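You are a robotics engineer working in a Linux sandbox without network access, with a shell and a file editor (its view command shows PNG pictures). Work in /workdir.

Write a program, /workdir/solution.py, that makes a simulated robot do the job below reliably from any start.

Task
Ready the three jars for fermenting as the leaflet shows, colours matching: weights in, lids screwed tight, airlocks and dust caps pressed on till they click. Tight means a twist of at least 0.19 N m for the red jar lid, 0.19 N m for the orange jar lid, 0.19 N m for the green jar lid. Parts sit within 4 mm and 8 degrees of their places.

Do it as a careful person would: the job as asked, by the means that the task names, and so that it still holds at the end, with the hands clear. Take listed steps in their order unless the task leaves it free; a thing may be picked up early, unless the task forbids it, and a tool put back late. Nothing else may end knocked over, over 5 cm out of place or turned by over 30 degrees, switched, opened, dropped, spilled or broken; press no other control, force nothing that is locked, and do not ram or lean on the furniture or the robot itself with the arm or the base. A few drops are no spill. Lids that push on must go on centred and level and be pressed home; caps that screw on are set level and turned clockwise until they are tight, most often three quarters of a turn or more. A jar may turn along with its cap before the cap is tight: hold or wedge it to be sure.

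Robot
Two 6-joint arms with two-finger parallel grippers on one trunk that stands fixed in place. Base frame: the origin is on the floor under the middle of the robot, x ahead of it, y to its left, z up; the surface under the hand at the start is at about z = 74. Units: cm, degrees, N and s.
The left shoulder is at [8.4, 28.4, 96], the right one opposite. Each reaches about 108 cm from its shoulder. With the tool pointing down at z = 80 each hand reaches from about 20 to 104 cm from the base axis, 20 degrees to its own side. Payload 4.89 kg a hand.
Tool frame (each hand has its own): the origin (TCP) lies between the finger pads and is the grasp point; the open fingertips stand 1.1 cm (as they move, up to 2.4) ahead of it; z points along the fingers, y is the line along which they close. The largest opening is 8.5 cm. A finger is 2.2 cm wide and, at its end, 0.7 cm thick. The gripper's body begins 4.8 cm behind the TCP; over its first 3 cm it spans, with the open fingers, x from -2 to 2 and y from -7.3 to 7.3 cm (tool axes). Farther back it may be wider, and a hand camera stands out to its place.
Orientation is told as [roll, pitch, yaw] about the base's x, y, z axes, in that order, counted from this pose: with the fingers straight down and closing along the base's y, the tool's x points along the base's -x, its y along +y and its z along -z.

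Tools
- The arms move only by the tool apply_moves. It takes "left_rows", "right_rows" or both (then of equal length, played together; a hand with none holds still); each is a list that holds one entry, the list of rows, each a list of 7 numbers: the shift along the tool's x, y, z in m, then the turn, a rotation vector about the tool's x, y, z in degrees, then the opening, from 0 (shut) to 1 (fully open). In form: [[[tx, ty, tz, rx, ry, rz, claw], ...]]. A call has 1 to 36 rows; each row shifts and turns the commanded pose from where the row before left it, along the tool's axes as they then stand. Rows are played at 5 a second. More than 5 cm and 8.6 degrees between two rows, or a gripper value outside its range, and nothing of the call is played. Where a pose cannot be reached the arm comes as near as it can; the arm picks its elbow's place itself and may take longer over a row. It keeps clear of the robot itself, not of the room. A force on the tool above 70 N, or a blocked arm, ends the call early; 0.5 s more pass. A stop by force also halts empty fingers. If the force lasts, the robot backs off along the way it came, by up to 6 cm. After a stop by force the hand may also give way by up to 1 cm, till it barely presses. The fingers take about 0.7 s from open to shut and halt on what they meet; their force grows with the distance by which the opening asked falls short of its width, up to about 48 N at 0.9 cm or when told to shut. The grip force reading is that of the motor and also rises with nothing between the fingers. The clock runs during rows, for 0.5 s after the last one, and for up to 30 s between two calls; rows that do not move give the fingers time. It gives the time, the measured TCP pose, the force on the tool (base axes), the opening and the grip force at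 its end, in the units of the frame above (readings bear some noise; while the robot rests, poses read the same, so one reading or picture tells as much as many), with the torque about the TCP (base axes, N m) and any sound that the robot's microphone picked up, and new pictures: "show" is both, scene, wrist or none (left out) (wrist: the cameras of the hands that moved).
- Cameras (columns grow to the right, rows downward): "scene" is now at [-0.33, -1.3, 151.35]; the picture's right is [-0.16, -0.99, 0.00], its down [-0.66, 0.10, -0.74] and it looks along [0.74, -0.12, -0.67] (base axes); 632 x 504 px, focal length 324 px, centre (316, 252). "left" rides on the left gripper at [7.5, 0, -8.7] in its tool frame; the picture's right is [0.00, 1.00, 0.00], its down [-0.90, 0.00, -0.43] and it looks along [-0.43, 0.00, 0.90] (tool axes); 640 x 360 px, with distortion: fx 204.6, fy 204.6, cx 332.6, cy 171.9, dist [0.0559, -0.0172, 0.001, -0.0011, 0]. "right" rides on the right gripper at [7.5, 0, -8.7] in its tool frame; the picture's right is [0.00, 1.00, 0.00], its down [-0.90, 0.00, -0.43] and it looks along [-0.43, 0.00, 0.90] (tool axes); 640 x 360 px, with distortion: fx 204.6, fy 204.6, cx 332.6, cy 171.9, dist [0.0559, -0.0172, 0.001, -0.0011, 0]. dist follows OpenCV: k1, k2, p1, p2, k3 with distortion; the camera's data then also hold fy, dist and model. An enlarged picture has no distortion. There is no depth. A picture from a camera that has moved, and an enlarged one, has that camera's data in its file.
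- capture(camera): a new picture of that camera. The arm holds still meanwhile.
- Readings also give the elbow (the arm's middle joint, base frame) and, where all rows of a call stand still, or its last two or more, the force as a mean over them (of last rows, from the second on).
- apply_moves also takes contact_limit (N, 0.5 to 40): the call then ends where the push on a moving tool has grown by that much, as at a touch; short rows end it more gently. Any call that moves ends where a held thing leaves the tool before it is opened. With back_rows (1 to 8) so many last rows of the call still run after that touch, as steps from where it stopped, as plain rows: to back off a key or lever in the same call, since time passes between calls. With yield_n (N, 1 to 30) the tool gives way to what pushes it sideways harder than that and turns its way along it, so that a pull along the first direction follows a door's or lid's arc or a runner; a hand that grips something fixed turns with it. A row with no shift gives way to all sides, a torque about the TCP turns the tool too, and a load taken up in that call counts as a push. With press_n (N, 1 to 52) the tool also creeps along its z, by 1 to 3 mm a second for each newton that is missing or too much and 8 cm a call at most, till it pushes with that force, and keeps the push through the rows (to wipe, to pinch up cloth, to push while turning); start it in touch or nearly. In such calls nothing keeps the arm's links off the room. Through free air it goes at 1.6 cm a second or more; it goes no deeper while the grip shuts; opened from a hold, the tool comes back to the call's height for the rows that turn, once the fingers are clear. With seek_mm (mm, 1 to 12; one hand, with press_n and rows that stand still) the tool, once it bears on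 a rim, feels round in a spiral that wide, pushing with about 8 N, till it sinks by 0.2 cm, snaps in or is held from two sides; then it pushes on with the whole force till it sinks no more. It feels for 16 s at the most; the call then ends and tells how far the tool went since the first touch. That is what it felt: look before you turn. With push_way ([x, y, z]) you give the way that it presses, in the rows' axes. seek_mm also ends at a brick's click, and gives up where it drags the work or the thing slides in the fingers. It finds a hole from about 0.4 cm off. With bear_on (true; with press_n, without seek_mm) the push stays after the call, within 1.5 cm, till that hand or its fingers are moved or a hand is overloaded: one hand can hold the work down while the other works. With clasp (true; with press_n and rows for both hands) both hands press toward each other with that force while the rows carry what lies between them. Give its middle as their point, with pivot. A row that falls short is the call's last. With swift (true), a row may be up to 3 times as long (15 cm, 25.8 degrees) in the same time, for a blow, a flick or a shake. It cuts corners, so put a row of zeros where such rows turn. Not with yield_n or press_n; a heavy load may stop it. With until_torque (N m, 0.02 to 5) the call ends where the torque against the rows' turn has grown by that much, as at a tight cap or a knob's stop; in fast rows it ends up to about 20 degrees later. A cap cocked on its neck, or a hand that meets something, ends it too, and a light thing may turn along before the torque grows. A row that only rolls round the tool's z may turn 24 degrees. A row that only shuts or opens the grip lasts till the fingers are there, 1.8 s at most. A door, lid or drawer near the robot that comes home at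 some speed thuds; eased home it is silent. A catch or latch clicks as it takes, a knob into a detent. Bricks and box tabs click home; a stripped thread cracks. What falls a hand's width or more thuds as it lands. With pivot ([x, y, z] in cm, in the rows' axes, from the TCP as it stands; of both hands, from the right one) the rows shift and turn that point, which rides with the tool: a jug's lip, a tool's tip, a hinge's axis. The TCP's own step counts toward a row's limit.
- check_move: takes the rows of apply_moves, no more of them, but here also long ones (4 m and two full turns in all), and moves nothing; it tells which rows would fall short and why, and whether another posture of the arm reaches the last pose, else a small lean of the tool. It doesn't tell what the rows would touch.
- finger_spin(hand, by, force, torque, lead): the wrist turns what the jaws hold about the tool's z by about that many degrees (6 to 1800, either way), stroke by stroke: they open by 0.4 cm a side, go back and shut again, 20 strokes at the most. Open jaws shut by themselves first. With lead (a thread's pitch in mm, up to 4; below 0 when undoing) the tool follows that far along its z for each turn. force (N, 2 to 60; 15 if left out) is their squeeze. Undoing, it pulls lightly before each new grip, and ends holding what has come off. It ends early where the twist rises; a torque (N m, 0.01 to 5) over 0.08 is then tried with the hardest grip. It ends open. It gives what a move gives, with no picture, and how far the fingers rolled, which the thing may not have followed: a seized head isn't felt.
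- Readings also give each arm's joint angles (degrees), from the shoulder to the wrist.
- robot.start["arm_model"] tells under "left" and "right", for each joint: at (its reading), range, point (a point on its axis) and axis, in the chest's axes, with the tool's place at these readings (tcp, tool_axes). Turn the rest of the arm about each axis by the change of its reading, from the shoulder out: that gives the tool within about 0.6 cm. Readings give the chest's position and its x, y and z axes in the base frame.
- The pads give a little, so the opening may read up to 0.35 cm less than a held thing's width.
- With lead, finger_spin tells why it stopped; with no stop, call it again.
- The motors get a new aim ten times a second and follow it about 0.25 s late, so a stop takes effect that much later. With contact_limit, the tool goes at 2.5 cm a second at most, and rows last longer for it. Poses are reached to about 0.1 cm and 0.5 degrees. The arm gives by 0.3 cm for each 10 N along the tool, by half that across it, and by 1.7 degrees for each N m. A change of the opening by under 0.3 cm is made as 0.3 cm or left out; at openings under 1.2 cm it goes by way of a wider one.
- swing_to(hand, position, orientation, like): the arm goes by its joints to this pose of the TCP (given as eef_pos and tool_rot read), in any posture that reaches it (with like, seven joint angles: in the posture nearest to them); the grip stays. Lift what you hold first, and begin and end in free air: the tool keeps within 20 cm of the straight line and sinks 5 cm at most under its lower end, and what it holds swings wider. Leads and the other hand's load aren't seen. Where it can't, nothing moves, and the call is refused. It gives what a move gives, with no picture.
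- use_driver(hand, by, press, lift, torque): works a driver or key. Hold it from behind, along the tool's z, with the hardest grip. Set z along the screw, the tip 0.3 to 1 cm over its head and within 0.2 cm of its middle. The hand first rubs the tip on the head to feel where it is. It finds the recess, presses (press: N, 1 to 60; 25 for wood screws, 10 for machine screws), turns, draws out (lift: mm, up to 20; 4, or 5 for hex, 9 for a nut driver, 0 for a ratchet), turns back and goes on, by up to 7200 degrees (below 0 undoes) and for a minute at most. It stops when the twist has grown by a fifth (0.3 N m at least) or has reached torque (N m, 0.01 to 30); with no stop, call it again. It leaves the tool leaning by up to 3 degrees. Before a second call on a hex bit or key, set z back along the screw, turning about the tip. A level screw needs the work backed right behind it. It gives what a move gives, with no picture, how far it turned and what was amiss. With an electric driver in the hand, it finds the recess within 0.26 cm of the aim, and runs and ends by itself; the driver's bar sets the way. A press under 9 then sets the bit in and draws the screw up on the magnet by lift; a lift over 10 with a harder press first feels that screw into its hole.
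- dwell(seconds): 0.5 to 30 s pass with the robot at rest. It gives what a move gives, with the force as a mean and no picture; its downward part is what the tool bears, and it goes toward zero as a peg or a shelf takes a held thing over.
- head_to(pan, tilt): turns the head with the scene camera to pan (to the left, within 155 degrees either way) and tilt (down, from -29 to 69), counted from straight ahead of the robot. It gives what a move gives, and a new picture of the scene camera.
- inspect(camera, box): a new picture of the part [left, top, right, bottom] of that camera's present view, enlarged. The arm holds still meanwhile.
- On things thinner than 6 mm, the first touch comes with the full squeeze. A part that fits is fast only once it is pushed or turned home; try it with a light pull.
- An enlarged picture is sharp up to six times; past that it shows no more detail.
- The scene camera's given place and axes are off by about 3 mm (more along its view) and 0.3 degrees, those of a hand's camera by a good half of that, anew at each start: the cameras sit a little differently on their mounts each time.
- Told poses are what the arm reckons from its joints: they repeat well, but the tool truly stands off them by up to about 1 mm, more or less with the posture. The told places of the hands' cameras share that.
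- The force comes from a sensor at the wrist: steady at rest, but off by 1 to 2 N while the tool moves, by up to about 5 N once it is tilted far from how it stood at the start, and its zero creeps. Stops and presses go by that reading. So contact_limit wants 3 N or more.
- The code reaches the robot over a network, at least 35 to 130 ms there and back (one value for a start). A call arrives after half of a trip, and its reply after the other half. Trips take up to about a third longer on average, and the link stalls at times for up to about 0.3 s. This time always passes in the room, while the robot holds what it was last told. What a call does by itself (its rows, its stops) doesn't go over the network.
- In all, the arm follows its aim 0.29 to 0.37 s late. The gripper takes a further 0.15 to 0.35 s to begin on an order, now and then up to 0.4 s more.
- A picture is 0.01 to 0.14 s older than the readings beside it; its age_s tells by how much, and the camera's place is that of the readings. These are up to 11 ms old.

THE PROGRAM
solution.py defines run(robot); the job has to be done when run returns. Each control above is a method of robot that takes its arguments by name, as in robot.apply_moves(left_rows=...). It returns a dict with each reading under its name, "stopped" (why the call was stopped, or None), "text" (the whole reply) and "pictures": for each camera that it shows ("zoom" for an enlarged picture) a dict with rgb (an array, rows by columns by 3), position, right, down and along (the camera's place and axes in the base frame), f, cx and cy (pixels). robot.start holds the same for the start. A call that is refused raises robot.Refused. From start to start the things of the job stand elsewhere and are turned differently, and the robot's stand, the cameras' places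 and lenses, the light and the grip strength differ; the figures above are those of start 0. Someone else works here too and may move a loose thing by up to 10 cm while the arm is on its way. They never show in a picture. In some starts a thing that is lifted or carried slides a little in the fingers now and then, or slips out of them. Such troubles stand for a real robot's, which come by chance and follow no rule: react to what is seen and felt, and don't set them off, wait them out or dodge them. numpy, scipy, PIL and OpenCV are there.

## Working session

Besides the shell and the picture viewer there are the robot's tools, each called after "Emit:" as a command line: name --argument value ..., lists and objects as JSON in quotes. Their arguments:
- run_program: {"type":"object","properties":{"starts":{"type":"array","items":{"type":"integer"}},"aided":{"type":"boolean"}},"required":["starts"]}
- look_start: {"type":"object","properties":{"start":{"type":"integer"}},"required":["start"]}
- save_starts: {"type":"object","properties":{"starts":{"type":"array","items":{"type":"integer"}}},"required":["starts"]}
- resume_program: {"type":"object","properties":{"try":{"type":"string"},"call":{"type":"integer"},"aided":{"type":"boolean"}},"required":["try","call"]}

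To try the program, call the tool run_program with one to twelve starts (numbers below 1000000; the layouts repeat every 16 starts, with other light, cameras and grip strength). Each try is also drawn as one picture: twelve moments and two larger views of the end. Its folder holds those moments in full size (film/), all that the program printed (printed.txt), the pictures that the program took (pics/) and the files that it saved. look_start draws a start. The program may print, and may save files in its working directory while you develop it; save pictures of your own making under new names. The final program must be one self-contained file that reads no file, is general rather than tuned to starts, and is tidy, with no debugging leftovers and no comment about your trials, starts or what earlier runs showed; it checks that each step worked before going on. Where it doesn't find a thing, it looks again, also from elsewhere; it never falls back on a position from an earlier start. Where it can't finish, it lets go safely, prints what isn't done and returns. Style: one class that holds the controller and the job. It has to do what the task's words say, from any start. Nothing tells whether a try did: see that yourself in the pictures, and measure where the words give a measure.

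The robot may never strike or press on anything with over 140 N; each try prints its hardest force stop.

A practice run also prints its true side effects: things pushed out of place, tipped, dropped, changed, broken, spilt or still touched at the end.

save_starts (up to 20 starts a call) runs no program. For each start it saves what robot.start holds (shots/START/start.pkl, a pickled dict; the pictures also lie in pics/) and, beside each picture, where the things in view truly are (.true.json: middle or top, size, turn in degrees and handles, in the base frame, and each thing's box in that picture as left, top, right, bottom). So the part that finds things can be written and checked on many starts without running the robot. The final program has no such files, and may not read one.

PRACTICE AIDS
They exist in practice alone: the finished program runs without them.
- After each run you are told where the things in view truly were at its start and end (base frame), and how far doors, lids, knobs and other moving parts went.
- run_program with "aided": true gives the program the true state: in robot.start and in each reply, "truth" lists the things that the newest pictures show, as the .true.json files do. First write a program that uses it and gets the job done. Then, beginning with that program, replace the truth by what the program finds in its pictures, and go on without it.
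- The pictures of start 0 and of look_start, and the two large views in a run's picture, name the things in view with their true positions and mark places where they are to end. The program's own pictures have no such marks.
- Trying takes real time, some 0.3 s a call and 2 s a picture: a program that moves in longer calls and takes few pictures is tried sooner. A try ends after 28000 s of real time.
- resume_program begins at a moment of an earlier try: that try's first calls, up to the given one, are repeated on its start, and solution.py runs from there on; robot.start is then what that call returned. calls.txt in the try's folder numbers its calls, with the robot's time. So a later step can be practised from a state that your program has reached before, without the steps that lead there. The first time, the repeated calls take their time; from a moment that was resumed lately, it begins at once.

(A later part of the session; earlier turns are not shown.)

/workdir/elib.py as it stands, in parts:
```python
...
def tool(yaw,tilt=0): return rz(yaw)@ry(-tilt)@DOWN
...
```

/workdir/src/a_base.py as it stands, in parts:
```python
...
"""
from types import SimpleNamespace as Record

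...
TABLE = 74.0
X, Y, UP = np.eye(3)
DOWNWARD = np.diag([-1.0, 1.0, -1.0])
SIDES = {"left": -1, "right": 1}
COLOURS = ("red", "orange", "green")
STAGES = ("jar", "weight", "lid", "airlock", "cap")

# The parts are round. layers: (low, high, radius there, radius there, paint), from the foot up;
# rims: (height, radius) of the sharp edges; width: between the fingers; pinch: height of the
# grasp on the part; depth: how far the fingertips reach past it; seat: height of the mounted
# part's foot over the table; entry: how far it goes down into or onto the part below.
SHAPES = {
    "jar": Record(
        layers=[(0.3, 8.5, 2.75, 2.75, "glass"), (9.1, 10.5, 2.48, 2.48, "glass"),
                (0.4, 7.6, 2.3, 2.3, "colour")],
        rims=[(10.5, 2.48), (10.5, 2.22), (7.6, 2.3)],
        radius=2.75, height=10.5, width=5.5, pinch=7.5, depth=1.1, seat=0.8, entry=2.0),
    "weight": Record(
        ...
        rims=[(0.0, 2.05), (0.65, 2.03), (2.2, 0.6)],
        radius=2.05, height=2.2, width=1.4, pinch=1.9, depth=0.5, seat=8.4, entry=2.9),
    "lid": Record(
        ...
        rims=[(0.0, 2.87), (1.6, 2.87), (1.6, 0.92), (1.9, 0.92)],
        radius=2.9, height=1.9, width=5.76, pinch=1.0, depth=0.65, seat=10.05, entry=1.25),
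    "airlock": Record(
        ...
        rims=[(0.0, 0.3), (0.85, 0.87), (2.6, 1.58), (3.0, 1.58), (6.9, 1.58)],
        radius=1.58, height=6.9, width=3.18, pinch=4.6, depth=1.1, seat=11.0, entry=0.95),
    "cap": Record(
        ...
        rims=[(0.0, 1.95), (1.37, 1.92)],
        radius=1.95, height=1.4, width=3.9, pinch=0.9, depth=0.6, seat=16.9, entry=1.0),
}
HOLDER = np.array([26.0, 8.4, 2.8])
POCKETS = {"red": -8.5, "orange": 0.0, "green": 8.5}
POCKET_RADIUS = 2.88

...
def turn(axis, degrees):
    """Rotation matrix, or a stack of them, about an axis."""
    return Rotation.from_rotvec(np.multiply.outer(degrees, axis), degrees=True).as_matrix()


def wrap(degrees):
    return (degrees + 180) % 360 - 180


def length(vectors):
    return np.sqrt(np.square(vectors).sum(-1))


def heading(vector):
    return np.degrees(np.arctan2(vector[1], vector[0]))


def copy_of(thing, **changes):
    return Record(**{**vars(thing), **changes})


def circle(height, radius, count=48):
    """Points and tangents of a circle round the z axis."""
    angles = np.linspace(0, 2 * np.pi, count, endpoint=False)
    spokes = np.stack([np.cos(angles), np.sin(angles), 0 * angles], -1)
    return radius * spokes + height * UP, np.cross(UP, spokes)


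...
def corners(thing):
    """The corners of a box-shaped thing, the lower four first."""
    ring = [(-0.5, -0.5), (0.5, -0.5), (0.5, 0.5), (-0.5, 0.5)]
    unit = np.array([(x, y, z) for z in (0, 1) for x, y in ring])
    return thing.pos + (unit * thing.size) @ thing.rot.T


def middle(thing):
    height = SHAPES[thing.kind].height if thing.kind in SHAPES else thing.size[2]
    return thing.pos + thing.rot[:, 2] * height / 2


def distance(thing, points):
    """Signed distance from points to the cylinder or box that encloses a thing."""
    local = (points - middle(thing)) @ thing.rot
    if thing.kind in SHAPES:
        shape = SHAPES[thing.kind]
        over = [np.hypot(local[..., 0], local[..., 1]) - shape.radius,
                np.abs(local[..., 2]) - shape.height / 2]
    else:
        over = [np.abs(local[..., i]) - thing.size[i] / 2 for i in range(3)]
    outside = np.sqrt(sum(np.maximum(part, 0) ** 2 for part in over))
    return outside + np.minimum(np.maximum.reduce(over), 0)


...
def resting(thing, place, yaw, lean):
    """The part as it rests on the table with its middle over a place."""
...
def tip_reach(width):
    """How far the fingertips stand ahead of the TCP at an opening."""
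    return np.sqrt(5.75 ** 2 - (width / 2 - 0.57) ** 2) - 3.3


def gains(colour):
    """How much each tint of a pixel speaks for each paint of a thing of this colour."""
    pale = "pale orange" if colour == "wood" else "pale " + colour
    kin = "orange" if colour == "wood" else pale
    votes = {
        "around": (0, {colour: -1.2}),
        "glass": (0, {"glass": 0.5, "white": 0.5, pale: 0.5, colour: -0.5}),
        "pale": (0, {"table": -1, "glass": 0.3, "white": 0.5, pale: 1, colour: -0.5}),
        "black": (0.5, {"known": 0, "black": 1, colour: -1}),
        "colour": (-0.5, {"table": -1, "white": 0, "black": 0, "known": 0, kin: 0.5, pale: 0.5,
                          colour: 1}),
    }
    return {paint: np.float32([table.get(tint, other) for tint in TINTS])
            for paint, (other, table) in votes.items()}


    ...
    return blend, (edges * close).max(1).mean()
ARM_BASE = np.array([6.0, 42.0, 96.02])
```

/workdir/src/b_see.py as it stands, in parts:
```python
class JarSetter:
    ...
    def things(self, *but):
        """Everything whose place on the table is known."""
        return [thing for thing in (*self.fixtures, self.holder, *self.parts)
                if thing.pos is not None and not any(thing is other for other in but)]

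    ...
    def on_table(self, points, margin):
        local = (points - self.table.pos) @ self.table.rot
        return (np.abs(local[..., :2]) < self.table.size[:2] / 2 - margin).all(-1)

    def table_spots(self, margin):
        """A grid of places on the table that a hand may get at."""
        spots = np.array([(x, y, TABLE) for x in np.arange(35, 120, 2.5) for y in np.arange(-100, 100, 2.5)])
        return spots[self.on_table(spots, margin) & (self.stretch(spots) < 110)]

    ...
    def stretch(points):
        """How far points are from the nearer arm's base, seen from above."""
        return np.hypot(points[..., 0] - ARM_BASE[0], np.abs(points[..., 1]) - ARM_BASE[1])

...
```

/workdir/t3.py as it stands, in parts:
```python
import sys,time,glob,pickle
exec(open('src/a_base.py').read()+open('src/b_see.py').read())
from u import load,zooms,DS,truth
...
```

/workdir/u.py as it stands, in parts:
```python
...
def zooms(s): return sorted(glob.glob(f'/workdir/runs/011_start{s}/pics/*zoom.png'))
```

View /workdir/v/m2.png

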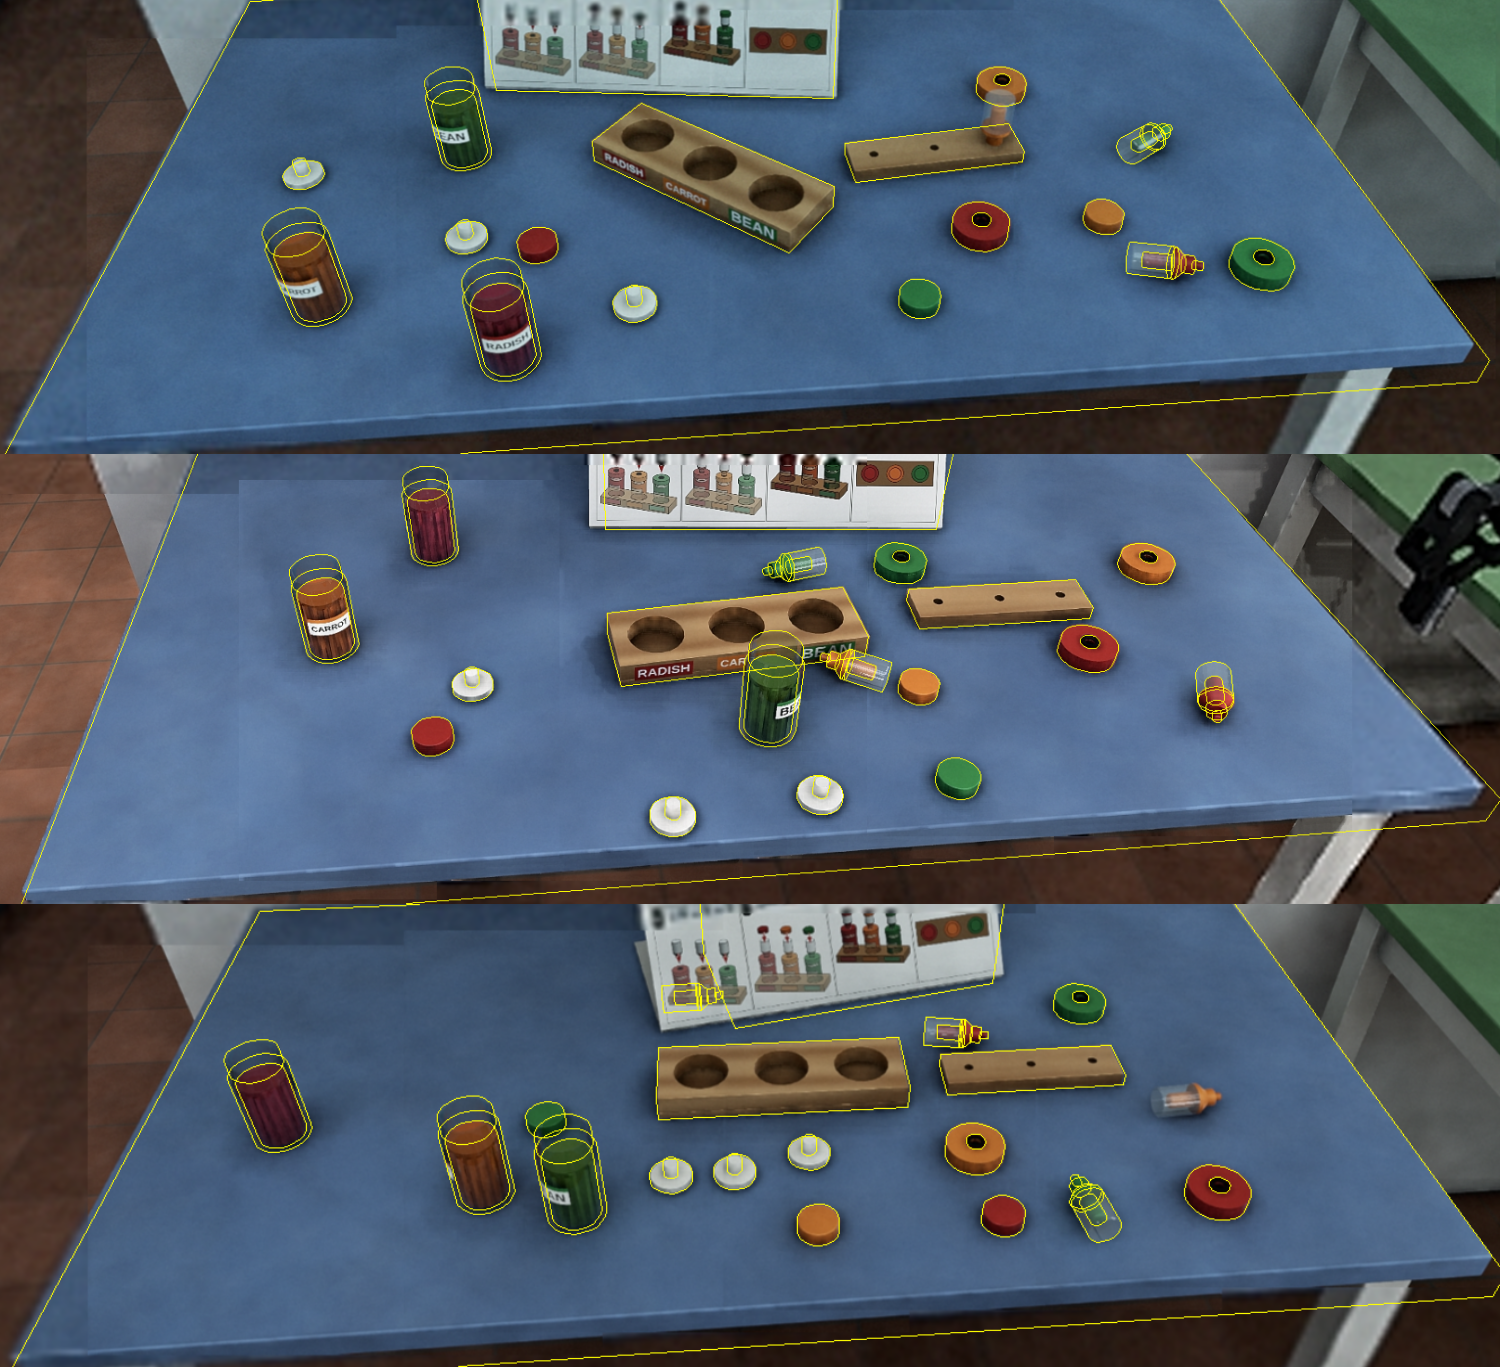

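```bash
cd /workdir && ls runs/005_start0; cat runs/005_start0/printed.txt | cut -c1-230 | head -40; tail -22 runs/004_start0/calls.txt | cut -c1-200; grep -h "grip_force\|grip t" runs/011_start*/log.txt runs/011_start*/*/log.txt 2>/dev/null | cut -c1-200 | head -5
```

```text
calls.txt
film
film.png
pics
printed.txt
solution.py
go t 131.7 r [79.97, -9.8, 86.41] [0.0, -0.1, -10.0] F [-0.3, -0.5, -0.3] M [0.07, -0.03, 0.01] w 7.12 0.1 | 
go t 135.2 r [79.92, -9.81, 86.4] [0.0, 0.2, 89.8] F [0.1, -0.4, -0.1] M [0.05, 0.02, 0.01] w 7.12 0.0 | 
grip t 137.5 r [79.91, -9.81, 86.42] [0.0, 0.2, 89.9] F [-0.4, -0.2, -0.4] M [0.04, -0.05, 0.01] w 5.8 47.1 | 
turn8 t 139.8 r [79.93, -9.8, 86.41] [-0.1, 0.2, 75.2] F [0.1, -1.3, 7.1] M [0.02, 0.07, 0.11] w 5.8 47.7 | 
   T ['carrot jar', [79.9, -9.8, 80.0], -2.0, 0, [74.8, 85.3]]
   T ['orange jar lid', [79.9, -9.8, 85.0], 59.0, 0, [84.0, 85.9]]
turn15 t 142.3 r [79.99, -9.79, 86.4] [0.0, -0.1, 60.2] F [-1.1, 0.6, 14.1] M [0.1, 0.11, 0.17] w 5.8 47.7 | 
   T ['carrot jar', [80.0, -9.8, 80.0], -12.0, 0, [74.8, 85.3]]
   T ['orange jar lid', [80.0, -9.8, 85.0], 44.0, 0, [84.0, 85.9]]
turn15 t 144.8 r [80.01, -9.71, 86.4] [0.0, 0.0, 45.3] F [-0.2, -0.1, 15.5] M [0.22, -0.01, 0.22] w 5.8 47.3 | 
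   T ['carrot jar', [80.0, -9.7, 80.0], -27.0, 0, [74.8, 85.3]]
   T ['orange jar lid', [80.0, -9.7, 85.0], 29.0, 0, [84.0, 85.9]]
turn25 t 147.3 r [80.1, -9.69, 86.34] [-0.2, -0.4, 30.4] F [-1.2, -0.1, 24.9] M [0.13, -0.03, 0.31] w 5.8 47.1 | 
   T ['carrot jar', [80.1, -9.7, 80.0], -34.0, 0, [74.8, 85.3]]
   T ['orange jar lid', [80.1, -9.7, 85.0], 14.0, 0, [84.0, 85.9]]
turn25 t 149.8 r [80.08, -9.65, 86.32] [-0.2, -0.6, 15.4] F [0.6, -0.6, 24.0] M [0.23, -0.01, 0.29] w 5.8 48.2 | 
   T ['carrot jar', [80.0, -9.6, 80.0], -48.0, 0, [74.8, 85.3]]
   T ['orange jar lid', [80.0, -9.6, 85.0], -1.0, 0, [84.0, 85.9]]
turn25 t 152.2 r [80.05, -9.74, 86.26] [0.1, -0.6, 0.6] F [-0.5, -1.1, 25.7] M [0.04, -0.01, 0.32] w 5.8 47.4 | 
   T ['carrot jar', [80.0, -9.7, 80.0], -62.0, 0, [74.8, 85.3]]
   T ['orange jar lid', [80.0, -9.7, 85.0], -16.0, 0, [84.0, 85.9]]
grip t 154.6 r [80.06, -9.74, 86.27] [0.1, -0.6, 0.4] F [-0.5, -0.4, -0.6] M [0.04, -0.07, 0.02] w 7.56 0.1 | 
rel t 155.9 r [80.04, -9.79, 92.84] [-0.3, -0.1, -0.1] F [-0.4, -0.2, -0.3] M [0.01, -0.04, 0.0] w 7.56 0.1 | 
   T ['carrot jar', [80.0, -9.7, 80.0], -62.0, 0, [74.8, 85.3]]
   T ['orange jar lid', [80.0, -9.7, 85.0], -16.0, 0, [84.0, 85.9]]
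go t 157.6 r [73.32, -21.76, 94.75] [0.4, 0.3, -0.1] F [-0.2, -0.7, -0.4] M [0.1, -0.01, 0.03] w 5.56 0.0 | 
go t 160.2 r [73.49, -21.65, 94.76] [-0.1, -40.1, -53.9] F [-0.7, 0.1, 0.4] M [0.05, -0.05, 0.05] w 5.56 0.1 | 
go t 162.2 r [74.73, -23.59, 91.62] [0.3, -0.3, -54.0] F [-0.2, -0.8, -0.6] M [0.1, 0.0, 0.01] w 5.56 0.0 | 
go t 164.5 r [74.59, -23.55, 76.79] [-0.2, 0.2, -54.0] F [-0.4, -0.5, 0.0] M [0.06, -0.05, 0.01] w 5.56 0.1 | 
grip t 166.3 r [74.6, -23.55, 76.79] [-0.2, 0.2, -54.0] F [-0.4, -0.6, 0.1] M [0.08, -0.06, 0.01] w 0.0 38.5 | 
rel t 167.5 r [74.61, -23.48, 81.81] [-0.2, 0.2, -54.0] F [-0.2, -1.0, -0.5] M [0.14, -0.03, 0.0] w 0.0 38.5 | 
go t 169.7 r [74.99, -42.04, 81.99] [0.0, 0.2, -0.3] F [-0.3, -0.5, -0.5] M [0.06, -0.03, 0.01] w 0.0 38.8 | 
go t 171.6 r [75.01, -41.93, 76.88] [-0.1, 0.2, 0.2] F [-0.4, -0.4, 0.1] M [0.06, -0.05, 0.02] w 0.0 38.8 | 
grip t 173.4 r [75.02, -41.96, 76.88] [-0.1, -0.1, 0.2] F [-0.5, -0.7, -0.2] M [0.08, -0.07, 0.03] w 5.52 0.1 | 
rel t 174.6 r [74.97, -41.95, 82.86] [-0.1, -0.2, 0.2] F [-0.7, -0.6, -0.9] M [0.08, -0.09, 0.01] w 5.52 0.1 | 
   T ['red airlock', [67.2, -19.5, 75.6], -141.0, 90, [73.9, 77.3]]
go t 176.9 r [61.74, -19.55, 80.62] [-0.2, -39.9, 0.0] F [-0.6, -0.2, 1.3] M [0.04, 0.04, 0.04] w 5.52 0.0 | 
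go t 179.3 r [63.98, -19.45, 78.16] [0.2, -40.1, -0.1] F [-1.3, 0.5, 2.4] M [0.12, -0.02, 0.08] w 5.52 0.7 | stopped in row 6 (right hand): the force on the tool changed by as much as was asked; the commanded pose now lies on the 
grip t 181.1 r [63.9, -19.52, 78.23] [0.2, -40.2, -0.1] F [-2.0, 0.3, 4.7] M [0.02, 0.08, 0.03] w 0.0 38.0 | 
rel t 182.4 r [63.98, -19.47, 85.45] [0.2, -40.1, -0.1] F [-0.3, -0.1, 1.0] M [0.04, 0.06, 0.03] w 0.0 35.9 | stopped in row 3 (right hand): the held thing left the tool; the commanded pose is now the measured one
30 48.3 s apply_moves
31 49.9 s apply_moves
32 52.5 s apply_moves
33 53.5 s apply_moves
34 53.5 s capture
35 53.7 s inspect
36 55.7 s apply_moves
37 55.8 s capture
38 58.0 s apply_moves
39 58.0 s capture
40 60.0 s apply_moves
41 60.1 s capture
42 62.1 s apply_moves
43 62.2 s capture
44 64.4 s apply_moves
45 64.5 s capture
46 66.5 s apply_moves
47 66.6 s capture
48 96.8 s finger_spin
49 96.9 s capture
50 127.8 s finger_spin
51 128.0 s capture
left_grip_force: 0.1
right_grip_force: 0.1
grip t 13.1 l [72.01, 18.08, 99.95] [-0.2, -9.9, 0.2] F [-0.3, 0.1, -0.6] M [-0.02, -0.03, 0.0] w 4.0 0.2 | 
grip t 18.0 r [72.01, -30.04, 99.97] [0.0, -10.1, 0.0] F [0.0, -0.6, -0.1] M [0.09, -0.02, 0.04] w 3.96 0.0 | 
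left_grip_force: 0.0
```

```bash
cd /workdir && python - <<'E'
s=open('src/a_base.py').read()
s=s.replace("ARM_BASE = np.array([6.0, 42.0, 96.02])\n","")
s=s.replace('''STAGES = ("jar", "weight", "lid", "airlock", "cap")
''','''STAGES = ("jar", "weight", "lid", "airlock", "cap")
ARM_BASE = np.array([6.0, 42.0, 96.02])
UPPER_ARM, FOREARM, WRIST_ASIDE, WRIST_LINK, TOOL_LENGTH = 42.5, 39.2, 13.4, 10.0, 24.21
PARKED = {"left": np.array([48.0, 54, 108, 0, 0]), "right": np.array([48.0, -58, 108, 0, 0])}
YAWS = np.arange(-180.0, 180, 15)
TILTS = np.array([-45.0, -30, -15, 0, 15, 30, 45])
''')
s=s.replace('''# part's foot over the table; entry: how far it goes down into or onto the part below.
''','''# part's foot over the table; entry: how far it goes down into or onto the part below; tilts: the
# least, best and greatest tilt of the tool for mounting it.
''')
s=s.replace("seat=0.8, entry=2.0)","seat=0.8, entry=2.0,\n        tilts=(-50, 0, 50))")
s=s.replace("seat=8.4, entry=2.9)","seat=8.4, entry=2.9,\n        tilts=(-4, 0, 4))")
s=s.replace("seat=10.05, entry=1.25)","seat=10.05, entry=1.25,\n        tilts=(-3, 0, 3))")
s=s.replace("seat=11.0, entry=0.95)","seat=11.0, entry=0.95,\n        tilts=(25, 45, 95))")
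s=s.replace("seat=16.9, entry=1.0)","seat=16.9, entry=1.0,\n        tilts=(-35, 0, 35))")
s=s.replace("POCKETS = {","RACK = np.array([19.0, 5.0, 1.55])\nPOCKETS = {")
s=s.replace('''

def gains(colour):''','''

def frames(poses):
    """The tool's axes at a pose, or at each of many."""
    return turn(UP, poses[..., 3]) @ turn(Y, -poses[..., 4]) @ DOWNWARD


def moved(poses, shift):
    """Poses shifted without turning."""
    shift = np.asarray(shift, float)
    return poses + np.concatenate([shift, 0 * shift[..., :2]], -1)


def arm(hand, poses):
    """For each pose: the reach to spare (below 0 if the arm can't take the pose), the yaw counted
    within the last joint's range, and balls (x, y, z, radius) that enclose wrist and forearm."""
    side, rot = SIDES[hand], frames(poses)
    base = ARM_BASE * (1, -side, 1)
    wrist = poses[:, :3] - TOOL_LENGTH * rot[..., 2] - base
    span = np.maximum(length(wrist[:, :2]), WRIST_ASIDE)
    swing = heading(wrist.T) - side * np.degrees(np.arcsin(WRIST_ASIDE / span))
    ahead, across = turn(UP, swing) @ X, turn(UP, swing) @ Y
    link = np.cross(rot[..., 2], across)
    bend = length(link)
    link /= bend[:, None] + 1e-9
    end = wrist - WRIST_LINK * link - side * WRIST_ASIDE * across
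    spare = UPPER_ARM + FOREARM - length(end)
    cosine = (length(end) ** 2 + UPPER_ARM ** 2 - FOREARM ** 2) / (2 * UPPER_ARM * length(end))
    rise = np.arctan2(end[:, 2], (end * ahead).sum(1)) + np.arccos(np.clip(cosine, -1, 1))
    elbow = UPPER_ARM * (np.cos(rise)[:, None] * ahead + np.sin(rise)[:, None] * UP)
    rolled_out = (rot[..., 0] * link).sum(1) > np.cos(np.radians(7))
    spare[rolled_out | (bend < 0.4) | (span < 36)] = -1
    joint = wrist - WRIST_LINK * link
    centres = [wrist, joint, (joint + end) / 2, *(end + (elbow - end) * t for t in (0, 0.2, 0.4, 0.6))]
    balls = np.insert(np.stack(centres, 1) + base, 3, 6.0, axis=2)
    return spare - 0.4, swing + wrap(poses[:, 3] - swing), balls


def gripper_balls(width):
    """Balls (x, y, z, radius) that enclose the gripper and its camera, in the tool's axes."""
    half, tip = width / 2, tip_reach(width)
    side = [(x, half + 0.33, tip - 0.33, 0.33) for x in (-0.4, 0.4)]
    side += [(x, half + 0.33, tip - back, 0.33) for x in (-0.8, 0.8) for back in (0.75, 1.5, 2.3, 3.2)]
    side += [(x, half + 0.85, tip - back, 0.48) for x in (-0.35, 0.35) for back in (1.1, 2, 2.9, 3.7)]
    links = [*np.linspace((half + 2.2, tip - 5.1), (6.1, -6.6 - 0.28 * width), 4),
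             *np.linspace((half + 1.1, tip - 4.4), (1.5, -7), 3)]
    side += [(x, y, z, 1.0) for x in (-1, 1) for y, z in links]
    side += [(0, 1.5, -6.8, 2), (0, 4.2, -9.3, 2.2), (7.7, 0.7, -9.5, 1.5), (8.4, 0.7, -10.7, 1.5)]
    body = [(0, 0, z, 4.1) for z in (-11, -14, -17, -20)] + [(-3.8, 0, -10, 2.5), (5.8, 0, -12, 1.6)]
    return np.array(side + [(x, -y, z, radius) for x, y, z, radius in side] + body)


def load_balls(load):
    """Points all over a held part, as balls without size, in the tool's axes."""
    points = [circle(height, np.interp(height, (low, high), (below, above)), 12)[0]
              for low, high, below, above, _ in SHAPES[load.kind].layers
              for height in np.linspace(low, high, 2 + int((high - low) / 2))]
    return np.insert(load.pos + np.concatenate(points) @ load.rot.T, 3, 0, axis=1)


def clearance(hand, poses, width, load, obstacles, low=0.0):
    """For each pose, how far arm, gripper and load keep from the obstacles (up to 3 cm).

    It is below 0 also for a pose out of reach, or where anything is less than low over the table.
    """
    spare, _, links = arm(hand, poses)
    gaps = np.where(spare < 0, -1.0, 3.0)
    valid = np.flatnonzero(spare >= 0)
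    if not len(valid):
        return gaps
    balls = gripper_balls(width)
    if load is not None:
        balls = np.concatenate([balls, load_balls(load)])
    centres = poses[valid, None, :3] + balls[:, :3] @ np.swapaxes(frames(poses[valid]), 1, 2)
    centres = np.concatenate([centres, links[valid, :, :3]], 1)
    radii = np.concatenate([balls[:, 3], links[0, :, 3]])
    x, y, bottoms = centres[..., 0].copy(), centres[..., 1].copy(), centres[..., 2] - radii
    gaps[valid] = np.minimum(3, bottoms[:, radii > 0.5].min(1) - TABLE)
    gaps[valid[bottoms.min(1) < TABLE + low - 0.05]] = -1
    for thing in obstacles:
        centre, extent = middle(thing), extents(thing) + 3
        rows, columns = np.nonzero((bottoms < centre[2] + extent[2])
                                   & (np.abs(x - centre[0]) < extent[0] + radii)
                                   & (np.abs(y - centre[1]) < extent[1] + radii))
        if len(rows):
            np.minimum.at(gaps, valid[rows], distance(thing, centres[rows, columns]) - radii[columns])
    return gaps


def in_tool(thing, pos, rot):
    """A thing's pose in the axes of a tool."""
    return copy_of(thing, pos=(thing.pos - pos) @ rot, rot=rot.T @ thing.rot)


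def in_base(load, pos, rot):
    """A held thing's pose in the base frame."""
    return copy_of(load, pos=pos + rot @ load.pos, rot=rot @ load.rot)


def attitude(load):
    """The tilt of the tool at which a held part stands upright."""
    return np.degrees(np.arctan2(-load.rot[0, 2], -load.rot[2, 2]))


def lean_of(thing):
    """0 for a part that stands, 90 for one that lies on its side."""
    return 90 * round(np.degrees(np.arccos(np.clip(thing.rot[2, 2], -1, 1))) / 90)


def gains(colour):''')
s=s.replace('''

def distance(thing, points):''','''

def extents(thing):
    """Half the size of the box along the base's axes that encloses a thing."""
    if thing.kind not in SHAPES:
        return np.abs(thing.rot) @ thing.size / 2
    shape, axis = SHAPES[thing.kind], np.minimum(np.abs(thing.rot[:, 2]), 1)
    return axis * shape.height / 2 + np.sqrt(1 - axis ** 2) * shape.radius


def distance(thing, points):''')
open('src/a_base.py','w').write(s)
E
cat > src/c_plan.py <<'E'

    # ---------------------------------------------------------------- planning

    def seated(self, kind, colour):
        """A part as it will sit on the jar of a colour."""
        stack = self.stacks[colour]
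        below = [part for part in stack if part.kind != "weight"]
        place = below[-1].pos if below else self.holder.pos + POCKETS[colour] * self.holder.rot[:, 0]
        return Record(kind=kind, colour=colour, rot=np.eye(3),
                      pos=np.append(place[:2], TABLE + SHAPES[kind].seat))

    def loose(self):
        """The parts that are known to lie about."""
        return [part for part in self.parts if part.pos is not None and part.stack is None]

    @staticmethod
    def grasp_poses(part, yaws, tilts, endwise=False):
        """Tool poses that hold a part where it rests, with the fingertips clear of the table."""
        shape = SHAPES[part.kind]
        poses = np.zeros((len(yaws), 5))
        poses[:, 3], poses[:, 4] = yaws, tilts
        along = frames(poses)[..., 2]
        if endwise:
            return moved(poses, middle(part) + (shape.radius - 0.2 - tip_reach(shape.height)) * along)
        pinch = part.pos + shape.pinch * part.rot[:, 2]
        lowest = pinch[2] + shape.depth * along[:, 2] - 0.6 * length(along[:, :2])
        poses[:, 2] = np.maximum(TABLE + 0.3 - lowest, 0)
        return moved(poses, pinch + (shape.depth - tip_reach(shape.width)) * along)

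    @staticmethod
    def gripped(part, pos, rot):
        """A part's pose in the tool's axes, once the shutting fingers have lined it up."""
        load = in_tool(part, pos, rot)
        centre, axis = middle(load) * (1, 0, 1), load.rot[:, 2]
        load.rot = turn(X, -90 * np.sign(axis[1])) if abs(axis[1]) > 0.8 else turn(Y, 180 + attitude(load))
        load.pos = centre - load.rot[:, 2] * SHAPES[part.kind].height / 2
        return load

    @staticmethod
    def hover_rise(part):
        """How far over its grasp the open hand waits and looks."""
        shape = SHAPES[part.kind]
        return 4.2 if lean_of(part) else max(4.2, shape.height - shape.pinch + 2.5)

    def grasps(self, part, obstacles, price=lambda hand, tilt: 0):
        """The free grasps on a resting part, the best first.

        price gives the cost of going on with a hand at an attitude, or None where that can't be.
        """
        shape, lean, found = SHAPES[part.kind], lean_of(part), []
        if lean == 90:
            ways = [(heading(part.rot[:, 2]) + flip + skew, tilt, abs(skew) / 6, False)
                    for flip in (0, 180) for skew in (0, -10, 10, -25, 25) for tilt in TILTS]
            ways += [(heading(part.rot[:, 2]) + flip, tilt, 12, True)
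                     for flip in (90, 270) for tilt in TILTS]
        else:
            ways = [(yaw, tilt, 0, False) for yaw in YAWS for tilt in TILTS]
        for hand, endwise in product(SIDES, sorted({way[3] for way in ways})):
            yaws, tilts, costs = np.transpose([way[:3] for way in ways if way[3] == endwise])
            poses = self.grasp_poses(part, yaws, tilts, endwise)
            axes = part.rot[:, 2] @ frames(poses)
            attitudes = np.rint(np.degrees(np.arctan2(-axes[:, 0], -axes[:, 2])))
            costs += np.array([price(hand, 180 if endwise else tilt) for tilt in attitudes], float)
            spare, poses[:, 3], _ = arm(hand, moved(poses, self.hover_rise(part) * UP))
            costs += np.abs(tilts) / 20 + np.abs(poses[:, 3]) / 150 + 1 / (0.5 + np.abs(spare))
            keep = np.isfinite(costs) & (spare > 0)
            if not keep.any():
                continue
            poses, costs, width = poses[keep], costs[keep], shape.height if endwise else shape.width
            slacks = np.minimum([1.4, 0.9, 0.45], (8.5 - width) / 2)
            column = np.concatenate([moved(poses, rise * UP) for rise in (0, 2, self.hover_rise(part))])
            gaps = np.array([clearance(hand, column, width + 2 * slack, None, obstacles).reshape(3, -1).min(0)
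                             for slack in slacks])
            gaps = np.minimum(gaps, clearance(hand, poses, width, None, obstacles))
            risks = np.where(gaps > 0.15, 2.5 / np.maximum(gaps, 0.15) + 1.5 / slacks[:, None], np.inf)
            found += [Record(hand=hand, pose=pose, endwise=endwise, width=width, cost=cost + risk.min(),
                             opening=width + 2 * slacks[risk.argmin()])
                      for pose, cost, risk in zip(poses, costs, risks.T) if np.isfinite(risk.min())]
        return sorted(found, key=lambda grasp: grasp.cost)

    @staticmethod
    def releases(hand, load, centre, tilt, rise, peek, obstacles):
        """The free ways to bring a load's middle down to a place and let go, the best first.

        Each begins at a pose that is higher by rise, and aside by peek to clear the camera's view.
        """
        shape = SHAPES[load.kind]
        width = shape.height if abs(load.rot[1, 2]) > 0.8 else shape.width
        poses = np.array([(0, 0, 0, yaw, tilt) for yaw in YAWS])
        poses = moved(poses, centre - frames(poses) @ middle(load))
        looks = moved(poses, rise * UP + peek * turn(UP, YAWS) @ X)
        spare, looks[:, 3], _ = arm(hand, looks)
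        if (spare < 0).all():
            return []
        poses[:, 3] = arm(hand, poses)[1]
        column = np.concatenate([poses, moved(poses, rise / 2 * UP), moved(poses, (rise - 1.2) * UP)])
        gaps = np.minimum(clearance(hand, column, min(width + 1.2, 8.5), None, obstacles).reshape(3, -1).min(0),
                          clearance(hand, looks, width, load, obstacles) - 0.4)
        found = [Record(pose=pose, look=look, cost=2.5 / gap + 1 / (0.5 + room) + abs(pose[3]) / 150)
                 for pose, look, gap, room in zip(poses, looks, gaps, spare)
                 if gap > 0.4 and abs(pose[3] - look[3]) < 1]
        return sorted(found, key=lambda release: release.cost)

    def mountings(self, hand, load, colour):
        """The ways to mount a held part on the jar of a colour, the best first."""
        shape, tilt = SHAPES[load.kind], attitude(load)
        if abs(load.rot[1, 2]) > 0.8 or not shape.tilts[0] <= tilt <= shape.tilts[2]:
            return []
        obstacles = self.things(self.holder, load.part, *self.stacks[colour])
        return self.releases(hand, load, middle(self.seated(load.kind, colour)), tilt, shape.entry + 2.2,
                             3 if tilt < 20 else 0, obstacles)

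    def mounting_price(self, part, colour):
        """A function that gives the cost of mounting a part with a hand at a tilt, or None."""
        @cache
        def price(hand, tilt):
            seated = copy_of(self.seated(part.kind, colour), part=part)
            pose = self.grasp_poses(seated, [0], [tilt])[0]
            for way in self.mountings(hand, self.gripped(seated, pose[:3], frames(pose)), colour):
                return way.cost + abs(tilt - SHAPES[part.kind].tilts[1]) / 10
            return None
        return price

    def free_spots(self, part, start, goal):
        """Places to put a part down on its way from start to goal, the best first."""
        spots = self.table_spots(8)
        shape = SHAPES[part.kind]
        room = np.min([distance(thing, spots + UP) for thing in self.things(part) + self.kept_clear], 0)
        room -= shape.height / 2 if part.kind == "airlock" else shape.radius
        costs = (length(spots - start) + length(spots - goal)) / 10 + 12 / np.clip(room, 1, 6)
        costs += np.maximum(self.stretch(spots) - 82, 0) / 3 + 1.5 * ~self.on_table(spots, 13)
        usable = (room > 1.5) & (length((spots - start)[:, :2]) > 3)
        return spots[usable][np.argsort(costs[usable])]

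    def stopover(self, part, colour, holds, start, lean):
        """Of the holds (hand, load), the first that can put a part down where it is easy to mount
        from, with the way to do so; failing that, where a hand can at least take it up well."""
        coming = [self.seated(kind, jar) for kind in STAGES[:STAGES.index(part.kind) + 1] for jar in COLOURS]
        obstacles, price = self.things(part), self.mounting_price(part, colour)
        spots = self.free_spots(part, start, self.seated(part.kind, colour).pos)
        tilts = [wrap(attitude(load) + np.array([-lean, lean])) * (abs(load.rot[1, 2]) < 0.8) for _, load in holds]
        for onward, limit in ((price, 11), (price, 99), (lambda hand, tilt: 0, 6), (None, 0)):
            for spot in spots[:250]:
                centre = middle(resting(part, spot, 0, lean))
                for number, (hand, load) in enumerate(holds):
                    ways = self.releases(hand, load, centre, min(tilts[number], key=abs), 4, 0, obstacles)
                    for way in ways[::2] if lean == 90 else ways[:1]:
                        put = in_base(load, way.pose[:3], frames(way.pose))
                        if not onward or any(grasp.cost < limit
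                                             for grasp in self.grasps(put, obstacles + coming, onward)):
                            return number, way
        raise RuntimeError(f"there is no room to put the {part.kind} down")

    def choose_grasp(self, part, colour, aside):
        """The grasp to take a part with: one that can mount it unless it is only to be put aside,
        else one that can bring it to a better place. None if it can't be taken as things stand."""
        obstacles = self.things(part)
        direct = [] if aside else self.grasps(part, obstacles, self.mounting_price(part, colour))
        if direct and direct[0].cost < 14:
            return copy_of(direct[0], direct=True)
        grasps = self.grasps(part, obstacles)
        if direct and direct[0].cost < grasps[0].cost + 12:
            return copy_of(direct[0], direct=True)
        sorts = {}
        for grasp in grasps:
            load = self.gripped(part, grasp.pose[:3], frames(grasp.pose))
            if grasp.cost < grasps[0].cost + 3:
                sorts.setdefault((grasp.hand, round(attitude(load))), (grasp, load))
        if not sorts:
            return None
        choice = list(sorts.values())[:3]
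        number, _ = self.stopover(part, colour, [(grasp.hand, load) for grasp, load in choice],
                                  part.pos, lean_of(part))
        return copy_of(choice[number][0], direct=False, cost=choice[number][0].cost + 12)

    def route(self, hand, goal, width, load):
        """Poses to pass on a free way to the goal, found on a roadmap that is checked as needed."""
        ends = np.array([self.pose(hand), goal])
        ends[:, 3] = arm(hand, ends)[1]
        obstacles, chance = self.things(), np.random.default_rng(0)
        base = ARM_BASE * (1, -SIDES[hand], 1)
        nodes = [moved(end, rise * UP + pull * (base - end[:3]) * (1, 1, 0)) * (1, 1, 1, 1, keep)
                 for end in ends for rise in (0, 4, 9, 15, 22) for pull in (0, 0.05, 0.15) for keep in (1, 0)]
        nodes += [moved(end, -back * frames(end)[:, 2]) for end in ends for back in (5, 12)]
        spread = chance.normal(size=(150, 5)) * (10, 10, 11, 20, 15)
        spread[:, 2] = np.abs(spread[:, 2])
        nodes = np.unique(np.concatenate([nodes, np.linspace(*ends, 150) + spread]).round(3), axis=0)
        at_ends = clearance(hand, ends, width, load, obstacles)

        def free(poses, margin):
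            near = length(poses[:, None, :2] - ends[:, :2]) < 3
            needed = np.where(near, np.minimum(at_ends - 0.1, margin), margin).min(1)
            low = np.where(near.any(1), 0, 3.6)
            spare, yaws, _ = arm(hand, poses)
            return ((clearance(hand, poses, width, load, obstacles, low) >= needed)
                    & (np.abs(yaws - poses[:, 3]) < 1)
                    & ((spare > 0) | (length(poses[:, None] - ends).min(1) < 1.5)))

        for margin in (2.0, 0.8):
            stops = np.concatenate([ends, nodes[free(nodes, margin)]])
            spans = length((stops[:, None] - stops) * (1, 1, 1.3, 0.2, 0.3))
            costs, checked = spans + 3, set()
            for _ in range(600):
                total, previous = dijkstra(costs, indices=0, return_predecessors=True)
                if np.isinf(total[1]):
                    break
                path = [1]
                while path[0] != 0:
                    path.insert(0, previous[path[0]])
                for a, b in set(zip(path, path[1:])) - checked:
                    if not free(np.linspace(stops[a], stops[b], 3 + int(spans[a, b] / 1.2))[1:-1], margin).all():
                        costs[a, b] = costs[b, a] = np.inf
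                        break
                    checked.add((a, b))
                else:
                    return stops[path]
        raise RuntimeError(f"the {hand} arm has no free way")

    def viewpoint(self, target, facing=None):
        """A hand and a free pose from which its camera looks down on a point, or at an upright face."""
        best = (np.inf, None, None)
        poses = np.array([(0, 0, 0, yaw, tilt) for yaw in YAWS for tilt in TILTS])
        sight = frames(poses) @ CAMERA_SIGHT
        for hand, away in product(SIDES, (22, 28)):
            tried = moved(poses, target - away * sight - frames(poses) @ CAMERA_PLACE)
            wanted = -UP if facing is None else -(UP + facing) / np.sqrt(2)
            costs = 10 * length(sight - wanted) + away / 10 + np.abs(arm(hand, tried)[1]) / 100
            costs[clearance(hand, tried, 8.5, None, self.things(), 6) < 2.5] = np.inf
            best = min(best, (costs.min(), hand, tried[costs.argmin()]), key=lambda option: option[0])
        if best[1] is None:
            raise RuntimeError("no camera can be brought to look there")
        return best[1:]

    def holder_goal(self):
        """The nearest pose of the holder at which an upright hand reaches all its pockets, and the
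        parts that are in the way there."""
        holder, best = self.holder, (np.inf, None, None)
        shifts = np.array([(x, y, 0) for x in np.arange(-20, 6, 0.5) for y in np.arange(-15, 15.5, 0.5)])
        for swing in (0, -6, 6, -12, 12, -19, 19, -26, 26, -45, 45):
            rot = turn(UP, swing) @ holder.rot
            pockets = holder.pos + shifts[:, None] + np.outer(list(POCKETS.values()), rot[:, 0])
            tried = shifts[(self.stretch(pockets).max(1) < 88.8) & self.on_table(pockets, 9).all(1)]
            costs = length(tried) + abs(swing) / 12 + 4 * (length(tried) > 4.5) + 4 * (abs(swing) > 26)
            blocked = []
            for thing in self.things(holder):
                if thing.kind in SHAPES:
                    points = load_balls(thing)[:, :3]
                else:
                    box = corners(thing)
                    points = np.concatenate([np.linspace(box[i], box[(i + 1) % 4], 20) for i in range(4)])
                points[:, 2] = TABLE + 1
                needed = min(2.2 if thing.kind == "airlock" else 1.2, distance(holder, points).min() - 0.05)
                gaps = [distance(copy_of(holder, rot=turn(UP, t * swing) @ holder.rot),
                                 points - t * tried[:, None]).min(1) for t in (0.33, 0.67, 1)]
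                blocked.append((thing, np.min(gaps, 0) < needed))
                costs[blocked[-1][1]] += 3.5 if thing.kind in SHAPES else np.inf
            if len(costs) and costs.min() < best[0]:
                best = (costs.min(), copy_of(holder, pos=holder.pos + tried[costs.argmin()], rot=rot),
                        [thing for thing, hits in blocked if hits[costs.argmin()]])
        if best[1] is None:
            raise RuntimeError("there is no room for the holder within reach")
        return best[1:]

    def holder_carry(self, goal):
        """A hand and the poses that carry the holder to its goal by the wood between two pockets."""
        holder, best = self.holder, (np.inf, None, None)
        swing = wrap(heading(goal.rot[:, 0]) - heading(holder.rot[:, 0]))
        for hand, web, flip, tilt in product(SIDES, (-4.25, 4.25), (-90, 90), range(-32, 33, 8)):
            poses = np.array([(*(place.pos + web * place.rot[:, 0] + 1.5 * UP),
                               heading(holder.rot[:, 0]) + flip + turned, tilt)
                              for place, turned in ((holder, 0), (goal, swing))])
            along = frames(poses)[..., 2]
            poses = moved(poses, 0.7 * along * (1, 1, 0) - tip_reach(WEB) * along)
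            way = np.concatenate([np.linspace(*poses, 6), moved(poses, 4.5 * UP)])
            spare, yaws, _ = arm(hand, way)
            gap = clearance(hand, way, WEB + 2, None, self.things(holder)).min()
            if gap > 0.5 and np.ptp(yaws) < 90:
                cost = abs(tilt) / 8 + 2 / gap + 1 / (0.5 + spare.min()) + abs(yaws[0]) / 150
                best = min(best, (cost, hand, poses), key=lambda option: option[0])
        return best[1:]
E
python - <<'E'
s=open('/workdir/src/a_base.py').read()
s=s.replace("from types import","from functools import cache\nfrom itertools import product\nfrom types import")
s=s.replace("PARKED = {","CAMERA_PLACE, CAMERA_SIGHT = np.array([7.5, 0, -8.7]), np.array([-0.43, 0, 0.9])\nPARKED = {")
s=s.replace("POCKET_RADIUS = 2.88","POCKET_RADIUS, WEB = 2.88, 3.1")
s=s.replace("gaps[valid[bottoms.min(1) < TABLE + low - 0.05]] = -1","gaps[valid[bottoms.min(1) < TABLE + np.broadcast_to(low, len(poses))[valid] - 0.05]] = -1")
open('/workdir/src/a_base.py','w').write(s)
E
```

```text
(no output)
```

```bash
cd /workdir && python - <<'E'
from u import *
ims=[]
for s in (0,3,7,11):
    z=zooms(s)
    ims.append(np.hstack([cv2.imread(z[i]) for i in (5,8)]))
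im=np.vstack(ims); cv2.imwrite('v/m2.png',(255*(im/255.)**.7).astype(np.uint8))
E
cat runs/011_start3/log.txt | cut -c1-160 | tail -8; tail -22 runs/011_start3/solution.py | cut -c1-220
```

```text
chest position: [-0.0, -0.02, 95.99]
chest axes: [[1.0, 0.0, 0.0], [0.0, 1.0, 0.0], [0.0, 0.0, 1.0]]
head pan, tilt: [-4.9, 40.0]
go t 10.1 l [72.06, 17.99, 99.94] [0.1, -9.9, 0.2] F [0.3, 0.0, 0.1] M [-0.03, 0.11, 0.0] w 8.52 0.0 | 
grip t 12.1 l [72.05, 18.0, 99.95] [0.1, -9.9, 0.2] F [0.3, -0.1, 0.0] M [-0.01, 0.09, 0.01] w 4.0 0.0 | 
go t 14.9 r [72.07, -29.96, 99.95] [-0.4, -9.9, -0.2] F [-0.5, -1.2, -0.7] M [0.16, -0.11, 0.05] w 8.52 0.0 | 
grip t 16.8 r [72.06, -29.99, 99.97] [-0.3, -10.0, -0.2] F [-0.7, -0.7, 0.0] M [0.09, -0.12, 0.03] w 3.96 0.0 | 
go t 18.7 r [79.93, -13.97, 92.13] [0.1, -9.9, -0.2] F [0.0, -0.5, 0.0] M [0.06, -0.02, 0.03] w 3.96 0.0 | 
            c=s.r.start['pictures']['scene'] if not hasattr(s,'sc') else s.sc
            v=np.array([c['right'],c['down'],c['along']])@(np.array(P)-c['position']); W,H=632,504; f=c['f']; u=np.array([316,252])+f*v[:2]/v[2]
        else:
            p,R=s.pose(cam); v=np.array([[0,1,0],[-.903,0,-.43],[-.43,0,.903]])@(R.T@(np.array(P)-p)-[7.5,0,-8.7]); W,H=640,360; f=204.6; u=np.array([332.6,171.9])+f*v[:2]/v[2]
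        hh=min(H/2,f*size/2/v[2]); hw=hh*W/H
        u=np.clip(u,[hw,hh],[W-hw,H-hh])
        return s.upd(s.r.inspect(camera=cam,box=[int(u[0]-hw),int(u[1]-hh),int(u[0]+hw),int(u[1]+hh)]))
    def tr(s,*names):
        for x in s.last:
            if any(n in x['name'] for n in names): print('   T',[v for k,v in x.items() if k not in('box','size')])
def run(robot):
    b=B(robot)
    L,R='left','right'
    b.go(L,[48,54,108],tool(0)); b.go(R,[48,-58,108],tool(0))
    r=robot.head_to(pan=-5,tilt=40); b.sc=r['pictures']['scene']; print(r['text'])
    for y in (36,6,-26,-58): b.zoom('scene',[82,y,76],40)
    for h,y in ((L,18),(R,-30)):
        b.go(h,[72,y,100],tool(0,10))
        b.zoom(h,[82,y,75],36)
        robot.inspect(camera=h,box=[190,140,476,301])
        b.grip(h,4); robot.inspect(camera=h,box=[243,170,423,271])
    b.go(R,[80,-14,92],tool(0,10)); b.zoom(R,[87,-14,76],18)
```

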